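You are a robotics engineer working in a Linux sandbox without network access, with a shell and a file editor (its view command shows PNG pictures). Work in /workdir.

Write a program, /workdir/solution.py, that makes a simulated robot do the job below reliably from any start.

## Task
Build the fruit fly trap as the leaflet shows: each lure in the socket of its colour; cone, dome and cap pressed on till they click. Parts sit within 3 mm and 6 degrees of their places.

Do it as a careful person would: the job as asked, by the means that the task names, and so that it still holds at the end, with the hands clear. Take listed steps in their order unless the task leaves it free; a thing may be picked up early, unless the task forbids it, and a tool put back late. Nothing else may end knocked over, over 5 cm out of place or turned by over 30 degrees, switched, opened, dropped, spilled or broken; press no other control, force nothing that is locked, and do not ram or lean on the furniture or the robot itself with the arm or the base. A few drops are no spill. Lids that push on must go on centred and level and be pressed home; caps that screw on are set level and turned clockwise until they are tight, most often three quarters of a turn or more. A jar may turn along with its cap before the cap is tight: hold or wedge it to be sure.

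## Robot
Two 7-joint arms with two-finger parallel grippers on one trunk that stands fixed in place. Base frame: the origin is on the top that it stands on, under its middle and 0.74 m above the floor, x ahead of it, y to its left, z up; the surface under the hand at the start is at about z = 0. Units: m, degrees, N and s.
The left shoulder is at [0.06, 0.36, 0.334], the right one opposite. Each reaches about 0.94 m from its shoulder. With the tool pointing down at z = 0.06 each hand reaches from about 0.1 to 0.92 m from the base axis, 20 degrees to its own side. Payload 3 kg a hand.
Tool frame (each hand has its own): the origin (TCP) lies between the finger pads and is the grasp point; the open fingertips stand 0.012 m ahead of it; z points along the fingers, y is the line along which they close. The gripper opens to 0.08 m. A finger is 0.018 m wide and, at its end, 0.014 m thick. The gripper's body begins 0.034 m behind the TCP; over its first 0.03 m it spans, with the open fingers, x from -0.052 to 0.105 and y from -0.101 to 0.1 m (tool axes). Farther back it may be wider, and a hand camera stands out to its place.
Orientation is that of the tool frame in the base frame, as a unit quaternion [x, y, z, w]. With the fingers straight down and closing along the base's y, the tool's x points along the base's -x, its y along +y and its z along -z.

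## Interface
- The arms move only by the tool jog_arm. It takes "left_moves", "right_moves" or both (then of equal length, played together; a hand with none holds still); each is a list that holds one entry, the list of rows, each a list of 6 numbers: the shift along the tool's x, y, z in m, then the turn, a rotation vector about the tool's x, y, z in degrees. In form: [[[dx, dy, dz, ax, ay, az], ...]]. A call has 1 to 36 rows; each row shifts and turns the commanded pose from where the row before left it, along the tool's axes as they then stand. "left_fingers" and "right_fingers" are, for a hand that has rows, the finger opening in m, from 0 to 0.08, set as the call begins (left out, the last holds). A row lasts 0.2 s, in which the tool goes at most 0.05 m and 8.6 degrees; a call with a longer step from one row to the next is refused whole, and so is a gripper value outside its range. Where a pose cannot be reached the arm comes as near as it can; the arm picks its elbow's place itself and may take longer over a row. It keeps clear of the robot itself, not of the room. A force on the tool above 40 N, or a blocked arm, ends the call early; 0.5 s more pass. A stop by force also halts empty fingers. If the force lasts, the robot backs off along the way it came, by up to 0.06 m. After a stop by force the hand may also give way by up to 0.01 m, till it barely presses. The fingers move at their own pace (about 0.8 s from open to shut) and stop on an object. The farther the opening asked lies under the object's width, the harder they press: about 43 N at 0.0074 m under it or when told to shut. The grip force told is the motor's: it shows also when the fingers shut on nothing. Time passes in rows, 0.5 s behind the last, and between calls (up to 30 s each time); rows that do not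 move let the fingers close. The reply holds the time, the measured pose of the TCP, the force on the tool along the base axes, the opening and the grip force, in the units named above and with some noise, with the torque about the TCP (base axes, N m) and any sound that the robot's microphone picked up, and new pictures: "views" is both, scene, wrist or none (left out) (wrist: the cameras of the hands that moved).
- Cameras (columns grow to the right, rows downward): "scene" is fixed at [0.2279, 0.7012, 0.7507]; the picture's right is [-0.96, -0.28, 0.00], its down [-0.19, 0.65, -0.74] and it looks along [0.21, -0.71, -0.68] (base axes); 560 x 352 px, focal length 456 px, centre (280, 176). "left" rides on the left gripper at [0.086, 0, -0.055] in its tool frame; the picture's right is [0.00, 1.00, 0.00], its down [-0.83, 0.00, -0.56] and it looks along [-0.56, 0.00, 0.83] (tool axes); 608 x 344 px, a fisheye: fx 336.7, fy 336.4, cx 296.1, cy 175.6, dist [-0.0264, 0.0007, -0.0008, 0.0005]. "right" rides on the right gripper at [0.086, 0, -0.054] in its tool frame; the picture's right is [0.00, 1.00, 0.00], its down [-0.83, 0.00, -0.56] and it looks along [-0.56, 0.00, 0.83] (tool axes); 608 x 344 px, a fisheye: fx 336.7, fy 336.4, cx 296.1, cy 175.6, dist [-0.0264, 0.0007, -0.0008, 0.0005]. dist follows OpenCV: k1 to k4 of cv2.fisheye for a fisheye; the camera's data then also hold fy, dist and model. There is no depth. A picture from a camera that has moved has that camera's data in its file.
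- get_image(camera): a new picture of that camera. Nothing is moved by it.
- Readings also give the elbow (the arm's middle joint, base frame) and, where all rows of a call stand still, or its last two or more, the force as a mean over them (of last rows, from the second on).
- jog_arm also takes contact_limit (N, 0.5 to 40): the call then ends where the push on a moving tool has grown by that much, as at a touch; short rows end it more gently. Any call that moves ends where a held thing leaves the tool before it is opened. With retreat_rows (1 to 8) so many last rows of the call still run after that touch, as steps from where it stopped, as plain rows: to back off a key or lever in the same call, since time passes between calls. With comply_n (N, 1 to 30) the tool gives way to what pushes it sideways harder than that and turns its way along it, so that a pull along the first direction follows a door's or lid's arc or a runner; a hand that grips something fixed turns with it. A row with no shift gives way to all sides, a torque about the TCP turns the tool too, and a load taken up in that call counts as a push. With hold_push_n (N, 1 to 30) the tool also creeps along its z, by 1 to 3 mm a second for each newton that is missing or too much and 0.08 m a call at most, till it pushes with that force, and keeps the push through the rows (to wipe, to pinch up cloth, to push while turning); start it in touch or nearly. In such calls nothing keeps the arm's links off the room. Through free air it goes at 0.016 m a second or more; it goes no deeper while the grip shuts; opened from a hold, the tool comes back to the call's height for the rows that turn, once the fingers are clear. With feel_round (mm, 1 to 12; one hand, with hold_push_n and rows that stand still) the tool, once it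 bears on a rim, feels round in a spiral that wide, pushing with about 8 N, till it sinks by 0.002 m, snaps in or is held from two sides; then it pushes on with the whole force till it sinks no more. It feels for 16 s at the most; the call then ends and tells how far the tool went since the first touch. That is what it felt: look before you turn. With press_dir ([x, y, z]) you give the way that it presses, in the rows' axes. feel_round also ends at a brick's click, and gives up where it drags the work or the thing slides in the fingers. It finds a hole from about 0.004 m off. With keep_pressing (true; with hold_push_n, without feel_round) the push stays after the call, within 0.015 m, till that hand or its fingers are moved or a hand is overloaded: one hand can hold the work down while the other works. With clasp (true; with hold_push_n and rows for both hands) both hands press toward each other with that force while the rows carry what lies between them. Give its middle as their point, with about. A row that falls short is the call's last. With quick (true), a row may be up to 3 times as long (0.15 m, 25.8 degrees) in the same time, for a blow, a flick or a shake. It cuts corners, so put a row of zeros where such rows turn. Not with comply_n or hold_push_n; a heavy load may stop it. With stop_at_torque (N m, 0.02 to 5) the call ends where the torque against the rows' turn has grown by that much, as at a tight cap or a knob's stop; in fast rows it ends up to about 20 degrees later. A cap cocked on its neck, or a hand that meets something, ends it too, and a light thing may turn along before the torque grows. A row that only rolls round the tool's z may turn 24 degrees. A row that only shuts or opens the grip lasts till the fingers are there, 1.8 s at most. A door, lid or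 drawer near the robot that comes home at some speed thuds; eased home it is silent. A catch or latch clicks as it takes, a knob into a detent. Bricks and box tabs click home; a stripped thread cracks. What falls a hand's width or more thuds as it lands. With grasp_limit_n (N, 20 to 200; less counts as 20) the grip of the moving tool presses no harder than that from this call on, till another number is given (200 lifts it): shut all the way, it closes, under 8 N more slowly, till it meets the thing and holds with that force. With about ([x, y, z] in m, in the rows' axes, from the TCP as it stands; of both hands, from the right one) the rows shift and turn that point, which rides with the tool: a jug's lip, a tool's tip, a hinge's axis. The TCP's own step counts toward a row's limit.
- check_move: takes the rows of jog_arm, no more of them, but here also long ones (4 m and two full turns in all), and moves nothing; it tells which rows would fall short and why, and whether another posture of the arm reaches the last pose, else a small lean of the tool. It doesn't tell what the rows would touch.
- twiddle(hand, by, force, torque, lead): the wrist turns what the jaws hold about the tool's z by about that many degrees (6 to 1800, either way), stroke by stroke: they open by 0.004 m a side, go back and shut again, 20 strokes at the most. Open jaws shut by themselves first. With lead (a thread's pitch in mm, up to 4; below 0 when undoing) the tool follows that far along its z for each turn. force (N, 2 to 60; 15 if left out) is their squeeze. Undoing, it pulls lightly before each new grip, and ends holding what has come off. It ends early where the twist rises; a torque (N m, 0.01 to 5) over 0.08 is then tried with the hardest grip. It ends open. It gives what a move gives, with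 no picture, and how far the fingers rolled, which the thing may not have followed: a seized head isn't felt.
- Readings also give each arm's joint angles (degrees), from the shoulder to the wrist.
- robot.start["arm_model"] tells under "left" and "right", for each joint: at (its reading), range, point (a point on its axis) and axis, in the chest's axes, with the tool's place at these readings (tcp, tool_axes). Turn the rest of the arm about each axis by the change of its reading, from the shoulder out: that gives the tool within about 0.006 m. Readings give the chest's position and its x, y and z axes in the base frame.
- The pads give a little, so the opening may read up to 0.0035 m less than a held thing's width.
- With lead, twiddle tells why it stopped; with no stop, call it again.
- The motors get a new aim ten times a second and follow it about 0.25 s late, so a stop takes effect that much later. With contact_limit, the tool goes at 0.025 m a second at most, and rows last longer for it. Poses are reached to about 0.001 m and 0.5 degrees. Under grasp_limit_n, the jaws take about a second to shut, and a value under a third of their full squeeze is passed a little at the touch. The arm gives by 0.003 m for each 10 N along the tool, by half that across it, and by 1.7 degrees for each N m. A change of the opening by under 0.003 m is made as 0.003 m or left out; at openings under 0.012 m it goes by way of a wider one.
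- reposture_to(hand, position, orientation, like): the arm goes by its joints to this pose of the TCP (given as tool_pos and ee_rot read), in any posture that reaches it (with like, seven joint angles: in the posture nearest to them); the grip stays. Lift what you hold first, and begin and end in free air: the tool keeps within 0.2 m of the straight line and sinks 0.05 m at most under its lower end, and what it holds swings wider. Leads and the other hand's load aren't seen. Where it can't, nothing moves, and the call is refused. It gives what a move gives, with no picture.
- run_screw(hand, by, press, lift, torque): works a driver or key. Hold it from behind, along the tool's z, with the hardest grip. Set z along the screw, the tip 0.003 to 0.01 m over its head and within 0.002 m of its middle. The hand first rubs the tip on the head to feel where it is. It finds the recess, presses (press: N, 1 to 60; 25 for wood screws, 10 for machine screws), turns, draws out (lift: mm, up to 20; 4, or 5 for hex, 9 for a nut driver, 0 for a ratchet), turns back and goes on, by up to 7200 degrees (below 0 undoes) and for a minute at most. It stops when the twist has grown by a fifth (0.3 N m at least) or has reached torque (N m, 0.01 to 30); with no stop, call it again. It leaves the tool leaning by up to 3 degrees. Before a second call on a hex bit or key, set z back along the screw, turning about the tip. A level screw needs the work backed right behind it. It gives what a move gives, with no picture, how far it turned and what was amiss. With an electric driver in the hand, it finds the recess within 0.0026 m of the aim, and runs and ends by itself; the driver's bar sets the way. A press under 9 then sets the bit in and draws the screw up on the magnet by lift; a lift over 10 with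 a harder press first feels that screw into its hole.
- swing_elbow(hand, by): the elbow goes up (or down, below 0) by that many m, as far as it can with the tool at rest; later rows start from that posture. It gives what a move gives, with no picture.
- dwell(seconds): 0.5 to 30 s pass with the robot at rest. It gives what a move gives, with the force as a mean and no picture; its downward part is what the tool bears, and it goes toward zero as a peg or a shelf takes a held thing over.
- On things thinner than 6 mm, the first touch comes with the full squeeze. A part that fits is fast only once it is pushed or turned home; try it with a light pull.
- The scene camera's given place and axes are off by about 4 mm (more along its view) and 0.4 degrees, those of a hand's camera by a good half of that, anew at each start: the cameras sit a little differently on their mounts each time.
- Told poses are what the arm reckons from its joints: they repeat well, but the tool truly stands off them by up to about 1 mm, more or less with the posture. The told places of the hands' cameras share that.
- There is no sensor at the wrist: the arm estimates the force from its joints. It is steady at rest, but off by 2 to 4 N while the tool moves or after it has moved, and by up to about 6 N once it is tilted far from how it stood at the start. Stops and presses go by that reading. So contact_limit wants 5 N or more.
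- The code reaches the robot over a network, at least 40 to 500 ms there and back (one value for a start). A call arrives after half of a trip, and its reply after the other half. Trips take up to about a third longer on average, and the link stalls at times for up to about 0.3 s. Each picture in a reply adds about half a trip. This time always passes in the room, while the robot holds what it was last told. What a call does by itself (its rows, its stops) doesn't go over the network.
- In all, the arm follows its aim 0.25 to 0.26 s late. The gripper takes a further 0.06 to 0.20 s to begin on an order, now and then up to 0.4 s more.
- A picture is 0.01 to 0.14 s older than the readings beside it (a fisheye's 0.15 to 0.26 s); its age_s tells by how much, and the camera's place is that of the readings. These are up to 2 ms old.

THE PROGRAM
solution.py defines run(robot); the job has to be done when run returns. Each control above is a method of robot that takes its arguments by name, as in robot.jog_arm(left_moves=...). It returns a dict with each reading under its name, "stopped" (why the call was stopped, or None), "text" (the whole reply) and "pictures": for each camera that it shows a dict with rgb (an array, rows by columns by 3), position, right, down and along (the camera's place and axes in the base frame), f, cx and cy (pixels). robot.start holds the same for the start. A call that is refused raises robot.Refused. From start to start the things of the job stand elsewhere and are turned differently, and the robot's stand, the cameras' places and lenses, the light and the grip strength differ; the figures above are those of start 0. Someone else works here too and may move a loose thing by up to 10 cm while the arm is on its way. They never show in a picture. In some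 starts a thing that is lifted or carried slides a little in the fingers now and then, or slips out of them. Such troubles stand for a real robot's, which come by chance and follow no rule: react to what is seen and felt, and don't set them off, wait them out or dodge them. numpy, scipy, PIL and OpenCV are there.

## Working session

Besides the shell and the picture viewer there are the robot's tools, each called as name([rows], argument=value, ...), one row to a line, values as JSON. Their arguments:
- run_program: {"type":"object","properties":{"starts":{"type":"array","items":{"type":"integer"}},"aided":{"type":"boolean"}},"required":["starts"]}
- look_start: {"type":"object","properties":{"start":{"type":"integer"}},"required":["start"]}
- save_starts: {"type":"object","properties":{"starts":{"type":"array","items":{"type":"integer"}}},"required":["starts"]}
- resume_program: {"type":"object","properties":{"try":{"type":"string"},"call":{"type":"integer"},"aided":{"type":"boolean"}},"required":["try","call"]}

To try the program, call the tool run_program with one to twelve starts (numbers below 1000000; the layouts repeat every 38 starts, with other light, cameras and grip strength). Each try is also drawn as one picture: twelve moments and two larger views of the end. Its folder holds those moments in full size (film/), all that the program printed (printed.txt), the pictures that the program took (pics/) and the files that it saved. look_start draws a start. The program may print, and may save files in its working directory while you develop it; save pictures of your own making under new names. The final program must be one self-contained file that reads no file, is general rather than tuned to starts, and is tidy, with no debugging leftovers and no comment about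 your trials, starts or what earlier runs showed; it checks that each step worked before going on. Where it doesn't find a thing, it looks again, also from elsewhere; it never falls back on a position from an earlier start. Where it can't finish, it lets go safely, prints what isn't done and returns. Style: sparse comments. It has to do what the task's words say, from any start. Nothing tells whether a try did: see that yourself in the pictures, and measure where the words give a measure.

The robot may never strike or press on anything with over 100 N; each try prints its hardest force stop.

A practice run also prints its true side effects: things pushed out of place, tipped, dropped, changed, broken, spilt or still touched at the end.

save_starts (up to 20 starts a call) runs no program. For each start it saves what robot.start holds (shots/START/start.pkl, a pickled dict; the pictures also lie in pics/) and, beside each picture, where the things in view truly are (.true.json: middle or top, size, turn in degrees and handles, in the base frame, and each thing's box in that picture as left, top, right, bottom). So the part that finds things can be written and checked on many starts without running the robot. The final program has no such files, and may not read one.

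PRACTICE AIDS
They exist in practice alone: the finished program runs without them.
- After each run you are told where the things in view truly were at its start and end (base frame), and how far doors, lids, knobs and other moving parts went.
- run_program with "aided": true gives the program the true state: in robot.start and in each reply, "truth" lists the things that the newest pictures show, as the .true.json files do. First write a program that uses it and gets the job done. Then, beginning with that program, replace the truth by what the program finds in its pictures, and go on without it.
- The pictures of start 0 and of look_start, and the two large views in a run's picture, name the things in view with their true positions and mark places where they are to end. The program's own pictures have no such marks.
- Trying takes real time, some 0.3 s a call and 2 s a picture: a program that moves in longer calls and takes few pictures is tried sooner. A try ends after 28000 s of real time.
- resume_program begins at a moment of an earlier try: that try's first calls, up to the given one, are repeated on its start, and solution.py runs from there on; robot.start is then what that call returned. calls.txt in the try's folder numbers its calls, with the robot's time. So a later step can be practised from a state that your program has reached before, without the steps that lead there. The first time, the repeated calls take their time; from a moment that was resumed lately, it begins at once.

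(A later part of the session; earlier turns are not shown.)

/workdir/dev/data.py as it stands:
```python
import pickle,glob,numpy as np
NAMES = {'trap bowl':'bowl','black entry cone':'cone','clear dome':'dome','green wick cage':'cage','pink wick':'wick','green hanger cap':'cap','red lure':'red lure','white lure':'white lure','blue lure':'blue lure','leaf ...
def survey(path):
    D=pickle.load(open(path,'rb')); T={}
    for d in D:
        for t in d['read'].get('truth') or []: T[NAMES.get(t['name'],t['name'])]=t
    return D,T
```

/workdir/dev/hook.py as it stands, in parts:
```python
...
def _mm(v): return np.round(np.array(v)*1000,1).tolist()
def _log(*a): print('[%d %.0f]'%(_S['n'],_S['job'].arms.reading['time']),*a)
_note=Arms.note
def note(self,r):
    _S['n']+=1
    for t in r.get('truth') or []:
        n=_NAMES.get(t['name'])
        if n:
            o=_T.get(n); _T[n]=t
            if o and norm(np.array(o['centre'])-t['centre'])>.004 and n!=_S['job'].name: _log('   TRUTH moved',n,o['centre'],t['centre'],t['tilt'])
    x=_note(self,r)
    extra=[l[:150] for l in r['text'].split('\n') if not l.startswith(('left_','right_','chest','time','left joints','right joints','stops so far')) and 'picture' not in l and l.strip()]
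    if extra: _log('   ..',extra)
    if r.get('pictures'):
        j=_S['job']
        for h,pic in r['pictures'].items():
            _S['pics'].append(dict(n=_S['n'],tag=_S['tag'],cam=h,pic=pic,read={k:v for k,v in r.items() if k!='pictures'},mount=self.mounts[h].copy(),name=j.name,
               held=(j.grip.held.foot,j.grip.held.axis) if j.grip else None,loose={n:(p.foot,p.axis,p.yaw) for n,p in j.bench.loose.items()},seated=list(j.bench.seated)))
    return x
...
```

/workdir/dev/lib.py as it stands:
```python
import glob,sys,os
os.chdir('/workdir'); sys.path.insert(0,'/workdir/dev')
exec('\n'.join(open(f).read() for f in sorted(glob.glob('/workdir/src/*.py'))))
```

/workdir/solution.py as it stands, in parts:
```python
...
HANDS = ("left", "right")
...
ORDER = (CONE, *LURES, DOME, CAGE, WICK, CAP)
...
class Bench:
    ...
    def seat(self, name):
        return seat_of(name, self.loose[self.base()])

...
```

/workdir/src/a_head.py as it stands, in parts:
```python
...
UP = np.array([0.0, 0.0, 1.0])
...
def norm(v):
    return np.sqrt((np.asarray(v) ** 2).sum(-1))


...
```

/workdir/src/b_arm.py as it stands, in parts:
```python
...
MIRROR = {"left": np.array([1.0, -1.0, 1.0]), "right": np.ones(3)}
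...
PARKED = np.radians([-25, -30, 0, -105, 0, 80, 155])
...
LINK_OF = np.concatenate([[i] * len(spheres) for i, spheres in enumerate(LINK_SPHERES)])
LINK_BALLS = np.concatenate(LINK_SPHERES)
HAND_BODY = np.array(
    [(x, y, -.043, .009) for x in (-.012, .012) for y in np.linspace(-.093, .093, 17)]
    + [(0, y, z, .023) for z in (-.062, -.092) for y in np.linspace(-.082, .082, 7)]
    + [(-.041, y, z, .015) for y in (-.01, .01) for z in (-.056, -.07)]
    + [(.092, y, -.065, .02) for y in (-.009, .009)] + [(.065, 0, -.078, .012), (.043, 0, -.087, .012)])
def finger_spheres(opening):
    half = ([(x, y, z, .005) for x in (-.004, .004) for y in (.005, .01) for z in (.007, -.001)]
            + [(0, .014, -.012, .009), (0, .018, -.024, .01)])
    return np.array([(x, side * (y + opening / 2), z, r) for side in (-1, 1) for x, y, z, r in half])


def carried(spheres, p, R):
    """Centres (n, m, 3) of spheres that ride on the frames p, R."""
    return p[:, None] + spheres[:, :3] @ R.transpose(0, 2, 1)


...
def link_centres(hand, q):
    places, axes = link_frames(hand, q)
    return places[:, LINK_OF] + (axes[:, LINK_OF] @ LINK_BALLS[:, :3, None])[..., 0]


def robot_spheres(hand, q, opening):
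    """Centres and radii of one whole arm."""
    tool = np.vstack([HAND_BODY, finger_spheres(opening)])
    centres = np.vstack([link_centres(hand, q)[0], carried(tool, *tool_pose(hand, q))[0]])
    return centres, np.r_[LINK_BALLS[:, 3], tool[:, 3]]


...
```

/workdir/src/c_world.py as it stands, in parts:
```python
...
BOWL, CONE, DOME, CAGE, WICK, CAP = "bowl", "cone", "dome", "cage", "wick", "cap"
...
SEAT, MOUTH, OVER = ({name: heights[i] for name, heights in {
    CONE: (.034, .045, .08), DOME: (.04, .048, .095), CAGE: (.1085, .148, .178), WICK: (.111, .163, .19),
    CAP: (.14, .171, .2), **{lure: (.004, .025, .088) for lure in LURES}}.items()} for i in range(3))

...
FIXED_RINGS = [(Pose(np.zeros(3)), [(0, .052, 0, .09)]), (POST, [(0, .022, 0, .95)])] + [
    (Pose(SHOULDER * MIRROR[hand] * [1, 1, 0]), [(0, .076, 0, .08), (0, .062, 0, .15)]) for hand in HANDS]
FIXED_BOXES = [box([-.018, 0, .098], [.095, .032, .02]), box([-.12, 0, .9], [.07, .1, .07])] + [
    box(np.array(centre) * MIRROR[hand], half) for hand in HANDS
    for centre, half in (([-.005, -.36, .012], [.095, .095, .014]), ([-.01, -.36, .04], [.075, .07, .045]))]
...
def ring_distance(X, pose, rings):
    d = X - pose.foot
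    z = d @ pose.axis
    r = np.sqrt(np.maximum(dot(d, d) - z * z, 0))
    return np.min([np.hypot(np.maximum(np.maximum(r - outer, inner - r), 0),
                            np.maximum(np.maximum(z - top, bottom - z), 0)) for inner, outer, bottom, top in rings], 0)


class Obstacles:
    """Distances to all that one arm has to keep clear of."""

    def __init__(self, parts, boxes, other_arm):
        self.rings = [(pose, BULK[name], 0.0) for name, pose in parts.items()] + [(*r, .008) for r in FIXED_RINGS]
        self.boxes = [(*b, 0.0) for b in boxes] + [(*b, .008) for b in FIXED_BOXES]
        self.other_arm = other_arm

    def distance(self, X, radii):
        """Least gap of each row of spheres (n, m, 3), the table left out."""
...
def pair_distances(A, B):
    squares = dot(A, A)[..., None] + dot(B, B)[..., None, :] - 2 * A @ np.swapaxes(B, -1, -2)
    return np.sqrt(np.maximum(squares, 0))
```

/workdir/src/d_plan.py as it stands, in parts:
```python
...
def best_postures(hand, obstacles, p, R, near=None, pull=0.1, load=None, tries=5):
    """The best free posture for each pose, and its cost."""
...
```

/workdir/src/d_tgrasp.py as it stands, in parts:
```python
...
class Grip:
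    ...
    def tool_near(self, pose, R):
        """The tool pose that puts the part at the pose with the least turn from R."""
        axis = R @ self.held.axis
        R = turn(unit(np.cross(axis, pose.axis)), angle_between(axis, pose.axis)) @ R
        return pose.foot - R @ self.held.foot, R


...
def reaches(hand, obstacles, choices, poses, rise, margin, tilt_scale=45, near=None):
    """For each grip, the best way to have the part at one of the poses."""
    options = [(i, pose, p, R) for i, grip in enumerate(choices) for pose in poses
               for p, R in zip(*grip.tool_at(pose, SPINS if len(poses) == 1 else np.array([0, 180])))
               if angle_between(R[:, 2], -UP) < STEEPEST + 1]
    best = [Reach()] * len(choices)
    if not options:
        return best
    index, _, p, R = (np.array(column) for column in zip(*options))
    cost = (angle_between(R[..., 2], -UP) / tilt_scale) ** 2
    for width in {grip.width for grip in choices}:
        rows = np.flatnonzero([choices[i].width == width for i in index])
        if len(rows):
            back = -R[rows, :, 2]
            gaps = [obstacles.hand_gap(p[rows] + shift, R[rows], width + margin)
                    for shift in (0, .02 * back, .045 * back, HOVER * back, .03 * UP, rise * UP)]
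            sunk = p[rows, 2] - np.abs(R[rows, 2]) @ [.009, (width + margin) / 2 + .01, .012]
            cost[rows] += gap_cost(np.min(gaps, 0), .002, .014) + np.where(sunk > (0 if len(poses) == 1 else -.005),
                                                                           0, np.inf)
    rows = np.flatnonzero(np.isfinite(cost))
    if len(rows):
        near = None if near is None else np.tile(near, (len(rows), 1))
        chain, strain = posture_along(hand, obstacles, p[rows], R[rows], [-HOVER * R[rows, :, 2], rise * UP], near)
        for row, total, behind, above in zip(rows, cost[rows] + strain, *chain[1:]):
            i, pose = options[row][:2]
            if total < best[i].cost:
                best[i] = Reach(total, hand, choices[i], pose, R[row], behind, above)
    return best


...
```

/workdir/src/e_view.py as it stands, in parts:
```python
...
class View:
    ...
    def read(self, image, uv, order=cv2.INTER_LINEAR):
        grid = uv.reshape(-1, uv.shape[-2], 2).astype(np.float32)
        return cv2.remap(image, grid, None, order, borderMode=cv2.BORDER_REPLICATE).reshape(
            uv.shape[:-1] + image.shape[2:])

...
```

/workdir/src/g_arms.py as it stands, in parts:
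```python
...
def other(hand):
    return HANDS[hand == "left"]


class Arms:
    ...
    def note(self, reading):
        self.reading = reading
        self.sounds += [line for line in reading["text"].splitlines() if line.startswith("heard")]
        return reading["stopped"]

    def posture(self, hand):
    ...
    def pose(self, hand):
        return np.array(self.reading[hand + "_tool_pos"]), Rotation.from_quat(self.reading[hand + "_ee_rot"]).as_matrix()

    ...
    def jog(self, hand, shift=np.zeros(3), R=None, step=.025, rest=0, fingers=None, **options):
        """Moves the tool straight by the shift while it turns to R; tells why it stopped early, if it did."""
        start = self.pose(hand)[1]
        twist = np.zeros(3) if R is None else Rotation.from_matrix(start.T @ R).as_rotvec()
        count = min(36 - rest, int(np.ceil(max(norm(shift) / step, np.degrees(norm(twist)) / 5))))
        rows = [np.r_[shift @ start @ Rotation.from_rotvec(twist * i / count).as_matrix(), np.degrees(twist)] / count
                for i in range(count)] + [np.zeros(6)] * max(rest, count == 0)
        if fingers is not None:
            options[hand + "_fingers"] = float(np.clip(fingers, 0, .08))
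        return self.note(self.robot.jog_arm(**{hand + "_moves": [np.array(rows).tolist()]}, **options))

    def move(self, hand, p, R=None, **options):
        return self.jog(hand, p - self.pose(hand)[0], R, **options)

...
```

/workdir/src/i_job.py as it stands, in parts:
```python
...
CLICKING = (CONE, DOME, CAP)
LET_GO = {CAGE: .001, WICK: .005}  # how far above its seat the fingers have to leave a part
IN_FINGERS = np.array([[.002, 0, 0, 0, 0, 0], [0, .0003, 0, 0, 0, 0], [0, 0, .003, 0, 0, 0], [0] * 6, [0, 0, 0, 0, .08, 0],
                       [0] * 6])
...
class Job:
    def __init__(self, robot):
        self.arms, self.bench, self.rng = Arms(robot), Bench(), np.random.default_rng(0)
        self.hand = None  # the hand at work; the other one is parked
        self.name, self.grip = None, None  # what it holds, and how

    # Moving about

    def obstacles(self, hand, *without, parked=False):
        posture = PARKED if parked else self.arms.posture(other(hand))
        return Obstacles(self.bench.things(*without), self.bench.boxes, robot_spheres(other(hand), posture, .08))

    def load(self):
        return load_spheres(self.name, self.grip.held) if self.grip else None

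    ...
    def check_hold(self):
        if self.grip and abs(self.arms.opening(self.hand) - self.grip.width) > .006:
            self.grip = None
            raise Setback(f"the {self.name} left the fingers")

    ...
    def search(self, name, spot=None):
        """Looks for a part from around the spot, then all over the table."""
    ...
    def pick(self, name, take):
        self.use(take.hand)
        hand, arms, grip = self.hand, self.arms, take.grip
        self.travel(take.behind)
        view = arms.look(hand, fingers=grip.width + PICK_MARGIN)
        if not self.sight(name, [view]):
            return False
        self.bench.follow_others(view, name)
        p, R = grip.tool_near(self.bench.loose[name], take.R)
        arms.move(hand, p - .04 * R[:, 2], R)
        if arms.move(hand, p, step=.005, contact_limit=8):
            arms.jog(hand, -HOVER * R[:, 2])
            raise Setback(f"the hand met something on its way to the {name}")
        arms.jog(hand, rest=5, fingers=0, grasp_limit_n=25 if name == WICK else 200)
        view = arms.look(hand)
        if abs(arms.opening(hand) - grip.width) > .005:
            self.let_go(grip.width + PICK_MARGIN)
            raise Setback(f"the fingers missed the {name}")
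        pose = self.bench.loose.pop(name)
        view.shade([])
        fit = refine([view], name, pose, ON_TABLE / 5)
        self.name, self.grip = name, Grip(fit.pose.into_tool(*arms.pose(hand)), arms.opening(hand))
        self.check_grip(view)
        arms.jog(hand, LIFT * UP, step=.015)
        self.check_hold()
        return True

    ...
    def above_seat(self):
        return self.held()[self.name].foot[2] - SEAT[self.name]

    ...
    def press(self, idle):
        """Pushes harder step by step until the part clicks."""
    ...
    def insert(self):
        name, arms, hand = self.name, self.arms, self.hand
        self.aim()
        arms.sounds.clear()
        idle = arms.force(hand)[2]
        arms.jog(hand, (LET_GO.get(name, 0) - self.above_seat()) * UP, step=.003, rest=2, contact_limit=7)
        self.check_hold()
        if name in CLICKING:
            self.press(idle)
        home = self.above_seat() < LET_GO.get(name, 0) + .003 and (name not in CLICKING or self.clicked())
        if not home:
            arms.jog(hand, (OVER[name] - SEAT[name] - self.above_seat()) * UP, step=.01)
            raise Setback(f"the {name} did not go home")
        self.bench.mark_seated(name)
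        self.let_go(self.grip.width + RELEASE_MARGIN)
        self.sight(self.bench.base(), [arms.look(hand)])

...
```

run_program(starts=[5,14,29], aided=true)

```text
start 5: the program ran to its end; ended at 584 s after 345 calls; force stops 0; side effects: none; picture: runs/010_start5/film.png
truly, at the start (base frame, m): trap bowl middle [0.227, 0.009, 0.024], turned 132.0 degrees; red lure middle [0.295, -0.135, 0.032], turned 159.0 degrees; white lure middle [0.37, 0.348, 0.032], turned 119.0 degrees; blue lure middle [0.392, -0.046, 0.032], turned 35.0 degrees; green wick cage middle [0.486, -0.351, 0.027], turned 110.0 degrees; pink wick middle [0.298, -0.336, 0.03], turned 147.0 degrees; black entry cone middle [0.384, 0.184, 0.015], turned -67.0 degrees; clear dome middle [0.373, -0.231, 0.054], turned 3.0 degrees; green hanger cap middle [0.386, 0.088, 0.028], turned -144.0 degrees; leaflet middle [0.645, -0.002, 0.133], turned -89.0 degrees
truly, at the end (base frame, m): trap bowl middle [0.227, 0.009, 0.024], turned 132.0 degrees; red lure middle [0.295, -0.135, 0.032], turned 159.0 degrees; white lure middle [0.37, 0.348, 0.032], turned 119.0 degrees; blue lure middle [0.392, -0.046, 0.032], turned 35.0 degrees; green wick cage middle [0.486, -0.351, 0.027], turned 110.0 degrees; pink wick middle [0.298, -0.336, 0.03], turned 147.0 degrees; black entry cone middle [0.384, 0.184, 0.015], turned -67.0 degrees; clear dome middle [0.373, -0.231, 0.054], turned 3.0 degrees; green hanger cap middle [0.386, 0.088, 0.028], turned -144.0 degrees; leaflet middle [0.645, -0.002, 0.133], turned -89.0 degrees
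right hand would fall short: row 23, 24, 25, 26, 27, 28, 29, 30, 31, 32, 33, 34, 35, 36 (row 23: the arm would meet the robot's body; short by 0.004 m and 0.0 degrees; no clear posture reaches the last pose from here)

start 14: the program ran to its end; ended at 702 s after 353 calls; force stops 0; side effects: none; picture: runs/010_start14/film.png
truly, at the start (base frame, m): trap bowl middle [0.358, 0.018, 0.024], turned -87.0 degrees; red lure middle [0.444, 0.185, 0.032], turned 163.0 degrees; white lure middle [0.325, 0.156, 0.032], turned 14.0 degrees; blue lure middle [0.282, 0.191, 0.032], turned -174.0 degrees; pink wick middle [0.467, -0.041, 0.03], turned 93.0 degrees; black entry cone middle [0.334, 0.237, 0.015], turned -136.0 degrees; clear dome middle [0.218, -0.214, 0.054], turned 159.0 degrees; green hanger cap middle [0.456, -0.204, 0.028], turned -78.0 degrees; leaflet middle [0.65, 0.052, 0.133], turned -84.0 degrees
truly, at the end (base frame, m): trap bowl middle [0.358, 0.018, 0.024], turned -87.0 degrees; red lure middle [0.444, 0.185, 0.032], turned 163.0 degrees; white lure middle [0.325, 0.156, 0.032], turned 14.0 degrees; blue lure middle [0.282, 0.191, 0.032], turned -174.0 degrees; green wick cage middle [0.177, 0.005, 0.027], turned -54.0 degrees; pink wick middle [0.467, -0.041, 0.03], turned 93.0 degrees; black entry cone middle [0.334, 0.237, 0.015], turned -136.0 degrees; clear dome middle [0.218, -0.214, 0.054], turned 159.0 degrees; green hanger cap middle [0.456, -0.204, 0.028], turned -78.0 degrees
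right hand would fall short: row 27, 28, 29, 30, 31, 32, 33, 34, 35, 36 (row 27: the arm would meet the robot's body; short by 0.004 m and 0.0 degrees; no clear posture reaches the last pose from here)

start 29: the program ran to its end; ended at 658 s after 339 calls; force stops 0; side effects: none; picture: runs/010_start29/film.png
truly, at the start (base frame, m): trap bowl middle [0.364, 0.045, 0.024], turned -87.0 degrees; red lure middle [0.384, 0.519, 0.032], turned 52.0 degrees; white lure middle [0.382, 0.147, 0.032], turned -2.0 degrees; blue lure middle [0.381, 0.311, 0.032], turned -24.0 degrees; green wick cage middle [0.495, -0.014, 0.027], turned -105.0 degrees; black entry cone middle [0.443, 0.268, 0.015], turned 3.0 degrees; clear dome middle [0.551, -0.17, 0.054], turned -166.0 degrees; green hanger cap middle [0.199, 0.052, 0.028], turned -105.0 degrees; leaflet middle [0.65, 0.286, 0.133], turned -89.0 degrees
truly, at the end (base frame, m): trap bowl middle [0.364, 0.045, 0.024], turned -87.0 degrees; red lure middle [0.384, 0.519, 0.032], turned 52.0 degrees; white lure middle [0.382, 0.147, 0.032], turned -2.0 degrees; blue lure middle [0.381, 0.311, 0.032], turned -24.0 degrees; green wick cage middle [0.495, -0.014, 0.027], turned -105.0 degrees; pink wick middle [0.083, -0.195, 0.03], turned -70.0 degrees; black entry cone middle [0.443, 0.268, 0.015], turned 3.0 degrees; clear dome middle [0.551, -0.17, 0.054], turned -166.0 degrees; green hanger cap middle [0.199, 0.052, 0.028], turned -105.0 degrees
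right hand would fall short: row 25, 26, 27, 28, 29, 30, 31, 32, 33, 34, 35, 36 (row 25: the arm would meet the robot's body; short by 0.008 m and 0.0 degrees; no clear posture reaches the last pose from here)
```

```bash
cd /workdir && cat > dev/t5.py <<'E'
exec(open('/workdir/dev/load.py').read())
import re,collections
S=[d for f in glob.glob('runs/010_*/check.pkl') for d in pickle.load(open(f,'rb'))]
rows=collections.defaultdict(list); why=collections.Counter()
for d in S:
    m=re.search(r'\(row (\d+): ([^;]*); short by ([\d.]+)',d['text'])
    if not m: why[d['kind'],'none']+=1; continue
    k,reason,sh=int(m[1]),m[2],float(m[3]); why[d['kind'],reason]+=1
    if 'body' not in reason or k==1: continue
    p=d['p']-.17*UP-d['d']*(.006*(k-1)-sh); h=d['hand']; c=np.array({'other':[.06,.36,0],'own':[.06,-.36,0],'post':[0,0,0]}[d['kind']])*MIRROR[h]
    out=[]
    for sp in (HAND_BODY,finger_spheres(d['w'])):
        X=carried(sp,p[None],d['R'][None])[0]
        g=norm((X-c)[:,:2])-sp[:,3] if d['kind']!='post' else np.min([ring_distance(X,*FIXED_RINGS[0]),ring_distance(X,*FIXED_RINGS[1]),norm(np.maximum(np.abs(X-FIXED_BOXES[0][0])-FIXED_BOXES[0][1],0))],0)-sp[:,3]
        out+=[g.min(),X[g.argmin(),2]]
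    q,cost=best_postures(h,Obstacles({},[],(np.zeros((1,3))+9,np.zeros(1))),p[None],d['R'][None],d['q'][None],1/2)
    L=link_centres(h,q)[0][LINK_OF>=4]; g=norm((L-c)[:,:2])-LINK_BALLS[LINK_OF>=4,3]
    rows[d['kind']].append(out+[g.min(),L[g.argmin(),2],np.degrees(np.arctan2(d['d'][1]*np.sign(c[1] or 1),d['d'][0])),norm((p-c)[:2]),np.minimum(cost[0],99)])
for k,v in why.items(): print(k,v)
np.set_printoptions(suppress=True,linewidth=200)
for k,v in rows.items():
    v=np.array(v); v=v[np.argsort(-np.minimum(v[:,0],v[:,2]))]; print(k,len(v),'body gap,z | finger gap,z | link gap,z | dir, tcp r, cost'); print((v*[1e3,1e3,1e3,1e3,1e3,1e3,1,1e3,1]).round().astype(int)[:: max(1,len(v)//22)])
E
python dev/t5.py
```

```text
(np.str_('other'), "the arm would meet the robot's body") 37
(np.str_('post'), "the arm would meet the robot's body") 73
(np.str_('other'), 'the arm would meet the other arm') 39
(np.str_('own'), "the arm would meet the robot's body") 42
(np.str_('own'), 'joint 4, 7 at its end (1 is at the shoulder)') 13
(np.str_('own'), 'joint 2, 4 at its end (1 is at the shoulder)') 4
(np.str_('post'), 'joint 2, 4 at its end (1 is at the shoulder)') 2
(np.str_('own'), 'joint 4 at its end (1 is at the shoulder)') 46
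(np.str_('other'), 'joint 6 at its end (1 is at the shoulder)') 1
(np.str_('post'), 'none') 8
(np.str_('post'), 'the arm would meet the other arm') 1
(np.str_('post'), 'joint 1, 5 at its end (1 is at the shoulder)') 1
(np.str_('post'), 'joint 1, 2 at its end (1 is at the shoulder)') 1
(np.str_('post'), 'joint 4 at its end (1 is at the shoulder)') 1
(np.str_('own'), 'joint 1, 4 at its end (1 is at the shoulder)') 1
other 36 body gap,z | finger gap,z | link gap,z | dir, tcp r, cost
[[112  75 143  56  97 160 -61 176   2]
 [108 158 109  85 130 211 -56 136   1]
 [106 166 162 129 116 331 -27 209   0]
 [106 120 118  48  89 287 -17 142   0]
 [106  82 146  63  98 167 -23 184   1]
 [106  91 155  72  69 255   2 197   0]
 [105 108 111  35 141 123 -64 127   3]
 [105 130 158  74  78 273 -28 222   0]
 [105 139 131  68 134 203 -60 145   1]
 [104 139 152  70  92 277 -23 161   0]
 [104  83 134  64  99 247 -16 181   0]
 [103  98 105  25 100 243  -3 131   0]
 [103  94 117  25 106 160 -53 147   1]
 [103  65 148  43 130 143 -54 188   0]
 [103 125 123  55 126 193 -29 147   0]
 [103 112 108  40 132 137 -77 138  99]
 [103 127 132  57 100 284 -18 143   0]
 [102 155 144  87 144 270 -24 207   0]
 [102  81 138  12 127 149 -57 145   1]
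 [102  92 135  73  71 256  -1 186   0]
 [102 100 120  62 109 174 -30 154   0]
 [101 150 139 128 121 343 -43 197   0]
 [101 159 119  87 130 222 -79 141   2]
 [101 121 138  54 110 269 -39 185   0]
 [101  74 148  52 160 157 -19 188   0]
 [100 102 124  53  79 271  11 156   0]
 [100  77 153  54 100 212  12 199   0]
 [100 127 157  59 115 163 -18 205   0]
 [ 99 124 154  19 178 111 -70 170  99]
 [ 98 141 194 102  63 283   6 210   0]
 [ 98  85 115  37 140 131 -62 146  99]
 [ 97 132 140  24 154 260 -40 160   0]
 [ 97 147 121 102 126 342 -31 155   0]
 [ 95 168 106  95 127 191 -52 128   1]
 [ 95 172 145 109  89 244  18 207   0]
 [ 95 188 146 126 100 212   1 208   0]]
post 71 body gap,z | finger gap,z | link gap,z | dir, tcp r, cost
[[ 62 123 126  71 -35 192  16 256  99]
 [ 24  77  49  58  24 241  33 162   7]
 [ 14 141  13 122  55 226  -3 149  14]
 [  1 149  12 121  28 329 -35 103   6]
 [ -2  72   6  29  66 266  -9  88   3]
 [ -3 124  -2 108  23 320  23  91   7]
 [ -5 122   4 115  15 237  -5 130  99]
 [ -2 150  -6 121  29 349  15  88   2]
 [  4 149  -9 117  29 301  29 107   2]
 [ -1 203  -9 117  22 337   9  69   3]
 [ -3 132 -10 111  22 315  12  71   4]
 [ -5 122 -10 104  18 209 -14 109   3]
 [-10 131  -1 101  11 311 -15 131  99]
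 [-12 121  -2  94  -3 310  13  71  99]
 [-15 106  46 108   2 174  32 134  99]
 [-15  81  27  47 -17 236  28  83  99]
 [-16  98  15  58 -27 240  24 102  99]
 [-19 150 -10  91 -38 294  33  66  99]
 [-20  72  64  50  50 212  -2 155  99]
 [-20 108  50 102   9 306  31 137  19]
 [-22 119   0  83 -12 286 -21 103  99]
 [-23  83   2  20  14 261  36  96  99]
 [-23  98   7  60  32 278  20  82  99]
 [-23  95   2  66  21 320  21 135  99]]
own 27 body gap,z | finger gap,z | link gap,z | dir, tcp r, cost
[[209 158 250  91 226 231 -37 258  15]
 [179 139 221 118 184 224  48 257  12]
 [125  70 179  42   4 186  61 203  99]
 [120 193 137  88 132  73  34 177  99]
 [122 115 117  72 135 504  38 156  14]
 [107 142 149  74 161 292 -69 211   6]
 [104  71 145  52 111 156 -37 205   7]
 [103  98 159  37  75 233  20 197  11]
 [103  75 141  53 127 148 -42 203   6]
 [103  73 140  50 128 148 -44 200   7]
 [102 131 143  63 155 281 -19 205   6]
 [101 113 131  90  99 345 -78 184  99]
 [100  71 134  52  91 235 -20 184  13]
 [100 131 128 109  90 343 -37 178  99]
 [ 98  72 150  50 126 141  11 197   3]
 [ 98 145 156  38 171 255 -43 166   7]
 [ 96 157 145  53 172 180  -3 167  99]
 [ 95  60 137  38 124 137   8 175   6]
 [ 93  98 150  60 108 164  34 198   6]
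 [ 93 132 120  21 159 224  -2 148   6]
 [ 93 101 169  60 133 164  48 195   6]
 [ 91  78 132  59 143 277  69 193   8]
 [ 90 128 162  29 171 127  56 173  15]
 [ 87 120 129  98  87 342  48 168  99]
 [ 86 144 117  34 102 321  53 143  99]
 [ 85 136 124  26 160 112  69 144   8]
 [ 78 173 102  61 150 138  87 125   6]]
```

```bash
cd /workdir && cat > dev/t5.py <<'E'
exec(open('/workdir/dev/load.py').read())
import re,collections
S=[d for f in glob.glob('runs/010_*/check.pkl') for d in pickle.load(open(f,'rb'))]; out=[]
for d in S:
    m=re.search(r'\(row (\d+): ([^;]*); short by ([\d.]+)',d['text'])
    if not m or 'other arm' not in m[2]: continue
    k,sh=int(m[1]),float(m[3]); h=d['hand']; q=d['q'][None]; ob=Obstacles({},[],(np.zeros((1,3))+9,np.zeros(1))); ob.rings=[]; ob.boxes=[]
    end=d['p']-.17*UP-d['d']*(.006*(k-1)-sh)
    for p in list(np.linspace(d['p'],d['p']-.17*UP,4))+list(np.linspace(d['p']-.17*UP,end,4)): q,cost=best_postures(h,ob,p[None],d['R'][None],q,2.)
    C,Rr=robot_spheres(other(h),PARKED,.08); X,rr=robot_spheres(h,q[0],d['w']); g=pair_distances(X,C)-rr[:,None]-Rr; n=len(LINK_OF); i,j=np.unravel_index(g.argmin(),g.shape)
    out.append([k,g[:n].min()*1e3,g[n:].min()*1e3,i,j,X[i,2]*1e3,min(99,cost[0])])
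print('row linkgap handgap i j z cost'); out=np.array(out).round().astype(int); print(out[np.argsort(-out[:,1:3].min(1))].T)
E
python dev/t5.py
```

```text
row linkgap handgap i j z cost
[[ 25  25   5  16  11  23  15  22  16  20  15  13   5   8  13   7   7  20
   14  12  17  19   5  21  27  19  16  21   8  23  21  16  19  21  13   7
   11  20  19  14]
 [ 27  15  14  14  11  11  11  10   9   9   9   9   7   6   5   5   5   4
    4   3   3   3   1   0   0   0  -1  -2  -2  -3  -5  -7 -13 -23 -25 -25
  -26 -27 -33 -34]
 [ 53  70 123  58  53  12  53  45  56  56  79  46 119 111  70 113 169  60
   74  85  67  54 120  62  52  45  48  44  67  41  46  62  50  59  34 102
   52  46  53  49]
 [ 23  23  27  23  23  28  27  27  27  27  27  23  27  27  27  27  27  27
   27  27  27  27  27  27  23  23  22  27  27  23  23  23  23  23  23  22
   22  23  23  22]
 [  6   6   6   6   6   6   6   6   6   6   6   6   6   6   6   6   6   6
    6   6   6   6   6   6   6   6   6   6   6   6   6   6   6   6   6   6
    6   6   6   6]
 [277 252 322 311 273 295 350 333 299 332 313 280 290 287 292 305 293 279
  299 346 340 331 282 265 283 255 284 333 291 290 273 306 304 309 310 344
  331 310 298 319]
 [  0   0   0   0   0   0   0   0   2   0   0   0   0   0   0   0   0   0
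    0   0   0   0   0   0   0   0   0   0   0   0   0   0   0   0   0   1
    0   0   0   0]]
```

```bash
cd /workdir && python - <<'E'
def sub(f,a,b,n=1):
    s=open('/workdir/'+f).read(); assert a in s,(f,a); open('/workdir/'+f,'w').write(s.replace(a,b))
sub('src/c_world.py',"[(0, .076, 0, .08), (0, .062, 0, .15)]","[(0, .1, 0, .17)]")
sub('src/c_world.py',"CAGE: (.1085, .148, .178), WICK: (.111, .163, .19)","CAGE: (.106, .148, .178), WICK: (.11, .16, .19)")
sub('src/c_world.py',"CAP: (.14, .171, .2)","CAP: (.14, .17, .2)")
sub('src/c_world.py',"def __init__(self, parts, boxes, other_arm):","def __init__(self, parts, boxes, other_arm, shunned=()):")
sub('src/c_world.py',"        self.other_arm = other_arm\n","        self.other_arm = other_arm\n        self.shunned = shunned  # tool poses that have not worked\n")
sub('src/d_tgrasp.py',"    for width in {grip","    for bad_p, bad_R in obstacles.shunned:\n        cost += 8 * (norm(p - bad_p) < .03) * (norm((R - bad_R).reshape(-1, 9)) < .6)\n    for width in {grip")
sub('src/i_job.py',"LET_GO = {CAGE: .001, WICK: .005}","LET_GO = {CAGE: .0035, WICK: .005}")
sub('src/i_job.py',"robot_spheres(other(hand), posture, .08))","robot_spheres(other(hand), posture, .08),\n                         self.shunned[hand])")
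sub('src/i_job.py',"        self.name, self.grip = None, None  # what it holds, and how\n","        self.name, self.grip = None, None  # what it holds, and how\n        self.shunned = {hand: [] for hand in HANDS}\n")
sub('src/i_job.py','''        arms.move(hand, p - .04 * R[:, 2], R)
        if arms.move(hand, p, step=.005, contact_limit=8):
''','''        if arms.move(hand, p - .04 * R[:, 2], R) or arms.move(hand, p, step=.005, contact_limit=8):
            self.shunned[hand].append((p, R))
''')
sub('src/g_arms.py','''        return reading["stopped"]
''','''        return bool(reading["stopped"]) or "out of reach" in reading["text"]
''')
sub('src/g_arms.py',"tells why it stopped early, if it did.","tells whether it was stopped early.")
sub('src/i_job.py','''        if name in CLICKING:
            self.press(idle)
''','''        if self.above_seat() > CAUGHT[name]:
            arms.jog(hand, rest=2, hold_push_n=9, feel_round=5, press_dir=(-UP @ arms.pose(hand)[1]).tolist())
            self.check_hold()
        if name in CLICKING and self.above_seat() < CAUGHT[name]:
            self.press(idle)
''')
sub('src/i_job.py','''        if not home:
''','''        if not home:
            self.shunned[hand].append(self.grip.tool_near(self.bench.seat(name), arms.pose(hand)[1]))
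''')
sub('src/i_job.py',"IN_FINGERS =","CAUGHT = {**dict.fromkeys(ORDER, .009), CONE: .006, DOME: .0055, CAP: .012}  # stopped higher, it is on an edge\nIN_FINGERS =")
sub('dev/hook.py',"def _log(*a): print('[%d %.0f]'%(_S['n'],_S['job'].arms.reading['time']),*a)","_print=print; _F=open('log.txt','w')\ndef print(*a): _print(*a); _print(*a,file=_F,flush=True)\ndef _log(*a): _print('[%d %.0f]'%(_S['n'],_S['job'].arms.reading['time']),*a,file=_F,flush=True)")
sub('dev/hook.py',"extra=[l[:150] for","extra=[(l[:16] if 'as much as was asked' in l else l[:220]) for")
E
export OMP_NUM_THREADS=1; (python dev/tplan.py $(seq 0 18) > /tmp/a.txt 2>&1 &  python dev/tplan.py $(seq 19 37) > /tmp/b.txt 2>&1; wait); cat /tmp/a.txt /tmp/b.txt | tr '|' '\n' | grep -E 'FAIL|>|:[0-9][0-9]' | tr '\n' '|'; cat src/*.py dev/hook.py > solution.py
```

```text
 red  r-36:12 | red  FAIL[0.168 0.317] | red  r-48:16> r0:1 | red  r-36:10 | blue l60:23> r-12:1 | red  l60:19> r12:2 | red  l36:10 | blue l-48:14> r0:2 | wick r48:14> l0:3 | blue r-36:12 | cage r36:11 | wick r-36:12 | red  l60:19> r0:1 |
```

run_program(starts=[0,1,2,3,4,6,8,9,12,18,22,24], aided=true)

```text
start 0: the program ran to its end; ended at 846 s after 281 calls; force stops 0; side effects: none; picture: runs/011_start0/film.png
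truly, at the start (base frame, m): trap bowl middle [0.255, 0.109, 0.024], turned 33.0 degrees; red lure middle [0.134, 0.248, 0.032], turned -21.0 degrees; white lure middle [0.39, 0.163, 0.032], turned 127.0 degrees; blue lure middle [0.46, 0.259, 0.032], turned -71.0 degrees; green wick cage middle [0.173, -0.271, 0.027], turned -40.0 degrees; pink wick middle [0.292, -0.267, 0.03], turned -176.0 degrees; black entry cone middle [0.45, 0.074, 0.015], turned 170.0 degrees; clear dome middle [0.265, -0.1, 0.054], turned -121.0 degrees; green hanger cap middle [0.429, -0.105, 0.028], turned -72.0 degrees; leaflet middle [0.659, 0.142, 0.133], turned -94.0 degrees
truly, at the end (base frame, m): trap bowl middle [0.234, 0.094, 0.024], turned 13.0 degrees; red lure middle [0.225, 0.133, 0.036], turned 22.0 degrees; white lure middle [0.204, 0.067, 0.036], turned 111.0 degrees; blue lure middle [0.272, 0.082, 0.036], turned -147.0 degrees; green wick cage middle [0.173, -0.271, 0.027], turned -40.0 degrees; pink wick middle [0.292, -0.267, 0.03], turned -176.0 degrees; black entry cone middle [0.234, 0.094, 0.049], turned 118.0 degrees; clear dome middle [0.362, 0.111, 0.076], turned -51.0 degrees; green hanger cap middle [0.429, -0.105, 0.028], turned -72.0 degrees
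Trying again: the dome did not go home.
Trying again: the dome did not go home.
Trying again: the dome did not go home.
Trying again: the dome did not go home.
Trying again: the dome left the fingers.
Not done: the dome is nowhere to be seen.

start 1: the program ran to its end; ended at 205 s after 109 calls; force stops 0; side effects: none; picture: runs/011_start1/film.png
truly, at the start (base frame, m): trap bowl middle [0.361, 0.201, 0.024], turned -63.0 degrees; red lure middle [0.168, 0.317, 0.032], turned -38.0 degrees; white lure middle [0.167, 0.611, 0.032], turned 163.0 degrees; blue lure middle [0.434, 0.476, 0.032], turned 9.0 degrees; green wick cage middle [0.305, -0.157, 0.027], turned -112.0 degrees; pink wick middle [0.431, -0.019, 0.03], turned 86.0 degrees; black entry cone middle [0.225, 0.322, 0.015], turned -131.0 degrees; clear dome middle [0.169, -0.023, 0.054], turned -124.0 degrees; green hanger cap middle [0.349, 0.372, 0.028], turned -129.0 degrees; leaflet middle [0.647, 0.444, 0.133], turned -84.0 degrees
truly, at the end (base frame, m): trap bowl middle [0.362, 0.201, 0.024], turned -63.0 degrees; red lure middle [0.168, 0.317, 0.032], turned -38.0 degrees; white lure middle [0.167, 0.611, 0.032], turned 163.0 degrees; blue lure middle [0.434, 0.476, 0.032], turned 9.0 degrees; green wick cage middle [0.305, -0.157, 0.027], turned -112.0 degrees; pink wick middle [0.431, -0.019, 0.03], turned 86.0 degrees; black entry cone middle [0.362, 0.201, 0.049], turned -119.0 degrees; clear dome middle [0.169, -0.023, 0.054], turned -124.0 degrees; green hanger cap middle [0.349, 0.372, 0.028], turned -129.0 degrees
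Trying again: the left arm found no way.
Trying again: the left arm found no way.
Trying again: the left arm found no way.
Not done: no hand can get at the red lure.

start 2: the simulator could not run this start; take another

start 3: the program did not end by itself; ended at 82 s after 33 calls; force stops 0; side effects: none; picture: runs/011_start3/film.png
truly, at the start (base frame, m): trap bowl middle [0.153, 0.135, 0.024], turned 85.0 degrees; red lure middle [0.462, 0.106, 0.032], turned -55.0 degrees; white lure middle [0.4, 0.259, 0.032], turned 147.0 degrees; blue lure middle [0.339, 0.368, 0.032], turned 8.0 degrees; green wick cage middle [0.276, -0.201, 0.027], turned 178.0 degrees; pink wick middle [0.274, -0.251, 0.03], turned 47.0 degrees; black entry cone middle [0.314, 0.286, 0.015], turned -176.0 degrees; clear dome middle [0.311, -0.038, 0.054], turned 162.0 degrees; green hanger cap middle [0.341, 0.105, 0.028], turned 7.0 degrees; leaflet middle [0.641, 0.338, 0.133], turned -80.0 degrees
truly, at the end (base frame, m): trap bowl middle [0.153, 0.135, 0.024], turned 85.0 degrees; red lure middle [0.462, 0.106, 0.032], turned -55.0 degrees; white lure middle [0.4, 0.259, 0.032], turned 147.0 degrees; blue lure middle [0.339, 0.368, 0.032], turned 8.0 degrees; green wick cage middle [0.276, -0.201, 0.027], turned 178.0 degrees; pink wick middle [0.274, -0.251, 0.03], turned 47.0 degrees; black entry cone middle [0.314, 0.286, 0.015], turned -176.0 degrees; clear dome middle [0.311, -0.038, 0.054], turned 162.0 degrees; green hanger cap middle [0.341, 0.105, 0.028], turned 7.0 degrees

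start 4: the program did not end by itself; ended at 61 s after 32 calls; force stops 0; side effects: none; picture: runs/011_start4/film.png
truly, at the start (base frame, m): trap bowl middle [0.533, -0.203, 0.024], turned 35.0 degrees; red lure middle [0.176, 0.317, 0.032], turned -18.0 degrees; white lure middle [0.36, 0.196, 0.032], turned 118.0 degrees; blue lure middle [0.501, 0.116, 0.032], turned -142.0 degrees; green wick cage middle [0.219, 0.064, 0.027], turned -164.0 degrees; pink wick middle [0.316, -0.322, 0.03], turned 40.0 degrees; black entry cone middle [0.214, 0.217, 0.015], turned -40.0 degrees; clear dome middle [0.133, -0.161, 0.054], turned 59.0 degrees; green hanger cap middle [0.396, -0.033, 0.028], turned 115.0 degrees; leaflet middle [0.632, 0.179, 0.133], turned -91.0 degrees
truly, at the end (base frame, m): trap bowl middle [0.533, -0.203, 0.024], turned 35.0 degrees; red lure middle [0.176, 0.317, 0.032], turned -18.0 degrees; white lure middle [0.36, 0.196, 0.032], turned 118.0 degrees; blue lure middle [0.501, 0.116, 0.032], turned -142.0 degrees; green wick cage middle [0.219, 0.064, 0.027], turned -164.0 degrees; pink wick middle [0.316, -0.322, 0.03], turned 40.0 degrees; black entry cone middle [0.214, 0.217, 0.015], turned -40.0 degrees; clear dome middle [0.133, -0.161, 0.054], turned 59.0 degrees; green hanger cap middle [0.396, -0.033, 0.028], turned 115.0 degrees

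start 6: the program ran to its end; ended at 510 s after 213 calls; force stops 0; side effects: trap lure red is still touched; picture: runs/011_start6/film.png
truly, at the start (base frame, m): trap bowl middle [0.184, 0.143, 0.024], turned 168.0 degrees; red lure middle [0.168, 0.282, 0.032], turned 117.0 degrees; white lure middle [0.409, 0.15, 0.032], turned -82.0 degrees; blue lure middle [0.167, 0.421, 0.032], turned 27.0 degrees; green wick cage middle [0.273, -0.384, 0.027], turned 122.0 degrees; pink wick middle [0.369, 0.047, 0.03], turned -94.0 degrees; black entry cone middle [0.368, 0.429, 0.015], turned 129.0 degrees; clear dome middle [0.254, -0.069, 0.054], turned 84.0 degrees; green hanger cap middle [0.332, 0.164, 0.028], turned -132.0 degrees; leaflet middle [0.628, 0.313, 0.133], turned -91.0 degrees
truly, at the end (base frame, m): trap bowl middle [0.176, 0.111, 0.024], turned 168.0 degrees; red lure middle [0.365, -0.517, 0.607], turned -54.0 degrees; white lure middle [0.409, 0.15, 0.032], turned -82.0 degrees; blue lure middle [0.167, 0.421, 0.032], turned 27.0 degrees; green wick cage middle [0.273, -0.384, 0.027], turned 122.0 degrees; pink wick middle [0.369, 0.047, 0.03], turned -94.0 degrees; black entry cone middle [0.176, 0.111, 0.049], turned 90.0 degrees; clear dome middle [0.254, -0.069, 0.054], turned 84.0 degrees; green hanger cap middle [0.332, 0.164, 0.028], turned -132.0 degrees
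Trying again: the red lure did not go home.
Trying again: the red lure did not go home.
Trying again: the red lure did not go home.
Trying again: the red lure did not go home.
Trying again: the red lure did not go home.
Trying again: the red lure did not go home.
Trying again: the red lure did not go home.
Trying again: the red lure did not go home.
Trying again: the red lure did not go home.
Trying again: the red lure did not go home.
Trying again: the bowl does not stay in place.
Not done: the red lure could not be fitted.

start 8: the program ran to its end; ended at 402 s after 206 calls; force stops 0; side effects: none; picture: runs/011_start8/film.png
truly, at the start (base frame, m): trap bowl middle [0.463, -0.235, 0.024], turned 85.0 degrees; red lure middle [0.428, 0.253, 0.032], turned 162.0 degrees; white lure middle [0.362, 0.391, 0.032], turned -61.0 degrees; blue lure middle [0.333, 0.05, 0.032], turned -122.0 degrees; green wick cage middle [0.253, -0.406, 0.027], turned -79.0 degrees; pink wick middle [0.394, -0.108, 0.03], turned -84.0 degrees; clear dome middle [0.107, -0.199, 0.054], turned -41.0 degrees; green hanger cap middle [0.391, 0.049, 0.028], turned -88.0 degrees; leaflet middle [0.621, 0.225, 0.133], turned -97.0 degrees
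truly, at the end (base frame, m): trap bowl middle [0.46, -0.241, 0.024], turned 87.0 degrees; red lure middle [0.42, -0.239, 0.036], turned 178.0 degrees; white lure middle [0.479, -0.277, 0.036], turned 44.0 degrees; blue lure middle [0.482, -0.207, 0.036], turned -122.0 degrees; green wick cage middle [0.46, -0.24, 0.133], turned -64.0 degrees; pink wick middle [0.461, -0.24, 0.14], turned -84.0 degrees; black entry cone middle [0.46, -0.241, 0.049], turned -136.0 degrees; clear dome middle [0.46, -0.241, 0.094], turned -26.0 degrees; green hanger cap middle [0.46, -0.241, 0.168], turned -73.0 degrees

start 9: the simulator could not run this start; take another

start 12: the simulator could not run this start; take another

start 18: the program did not end by itself; ended at 59 s after 32 calls; force stops 0; side effects: none; picture: runs/011_start18/film.png
truly, at the start (base frame, m): trap bowl middle [0.161, 0.056, 0.024], turned 41.0 degrees; red lure middle [0.316, -0.041, 0.032], turned -43.0 degrees; white lure middle [0.234, 0.183, 0.032], turned 74.0 degrees; blue lure middle [0.127, 0.494, 0.032], turned 33.0 degrees; green wick cage middle [0.244, -0.367, 0.027], turned 83.0 degrees; pink wick middle [0.21, -0.426, 0.03], turned -72.0 degrees; black entry cone middle [0.327, 0.211, 0.015], turned 158.0 degrees; clear dome middle [0.096, -0.158, 0.054], turned 37.0 degrees; green hanger cap middle [0.398, -0.091, 0.028], turned 130.0 degrees; leaflet middle [0.561, 0.267, 0.133], turned -90.0 degrees
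truly, at the end (base frame, m): trap bowl middle [0.161, 0.056, 0.024], turned 41.0 degrees; red lure middle [0.316, -0.041, 0.032], turned -43.0 degrees; white lure middle [0.234, 0.183, 0.032], turned 74.0 degrees; blue lure middle [0.127, 0.494, 0.032], turned 33.0 degrees; green wick cage middle [0.244, -0.367, 0.027], turned 83.0 degrees; pink wick middle [0.21, -0.426, 0.03], turned -72.0 degrees; black entry cone middle [0.327, 0.211, 0.015], turned 158.0 degrees; clear dome middle [0.096, -0.158, 0.054], turned 37.0 degrees; green hanger cap middle [0.398, -0.091, 0.028], turned 130.0 degrees

start 22: the program ran to its end; ended at 399 s after 209 calls; force stops 0; side effects: none; picture: runs/011_start22/film.png
truly, at the start (base frame, m): trap bowl middle [0.221, 0.095, 0.024], turned 140.0 degrees; red lure middle [0.44, 0.203, 0.032], turned 133.0 degrees; green wick cage middle [0.216, -0.288, 0.027], turned 49.0 degrees; pink wick middle [0.454, -0.198, 0.03], turned -60.0 degrees; black entry cone middle [0.507, 0.234, 0.015], turned 54.0 degrees; clear dome middle [0.325, -0.149, 0.054], turned -122.0 degrees; green hanger cap middle [0.461, 0.018, 0.028], turned 127.0 degrees; leaflet middle [0.665, 0.206, 0.133], turned -87.0 degrees
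truly, at the end (base frame, m): trap bowl middle [0.22, 0.095, 0.024], turned 139.0 degrees; red lure middle [0.193, 0.065, 0.036], turned -153.0 degrees; white lure middle [0.259, 0.087, 0.036], turned 0.0 degrees; blue lure middle [0.207, 0.133, 0.036], turned -118.0 degrees; green wick cage middle [0.22, 0.095, 0.133], turned -58.0 degrees; black entry cone middle [0.22, 0.095, 0.049], turned 37.0 degrees; clear dome middle [0.22, 0.095, 0.094], turned -167.0 degrees; green hanger cap middle [0.22, 0.095, 0.168], turned 97.0 degrees

start 24: the program ran to its end; ended at 398 s after 210 calls; force stops 0; side effects: none; picture: runs/011_start24/film.png
truly, at the start (base frame, m): trap bowl middle [0.196, 0.052, 0.024], turned -68.0 degrees; red lure middle [0.292, 0.176, 0.032], turned 104.0 degrees; white lure middle [0.389, 0.172, 0.032], turned -16.0 degrees; blue lure middle [0.2, 0.27, 0.032], turned 61.0 degrees; green wick cage middle [0.473, -0.211, 0.027], turned 64.0 degrees; pink wick middle [0.342, -0.191, 0.03], turned -44.0 degrees; black entry cone middle [0.377, -0.018, 0.015], turned -116.0 degrees; clear dome middle [0.213, -0.217, 0.054], turned -166.0 degrees; green hanger cap middle [0.457, 0.023, 0.028], turned 18.0 degrees; leaflet middle [0.618, 0.14, 0.133], turned -89.0 degrees
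truly, at the end (base frame, m): trap bowl middle [0.199, 0.056, 0.024], turned -68.0 degrees; red lure middle [0.236, 0.071, 0.036], turned 133.0 degrees; white lure middle [0.167, 0.081, 0.036], turned -60.0 degrees; blue lure middle [0.193, 0.016, 0.036], turned 150.0 degrees; green wick cage middle [0.2, 0.055, 0.133], turned -177.0 degrees; pink wick middle [0.2, 0.055, 0.14], turned -45.0 degrees; black entry cone middle [0.199, 0.056, 0.049], turned -146.0 degrees; clear dome middle [0.199, 0.056, 0.094], turned -137.0 degrees; green hanger cap middle [0.199, 0.056, 0.168], turned 77.0 degrees
```

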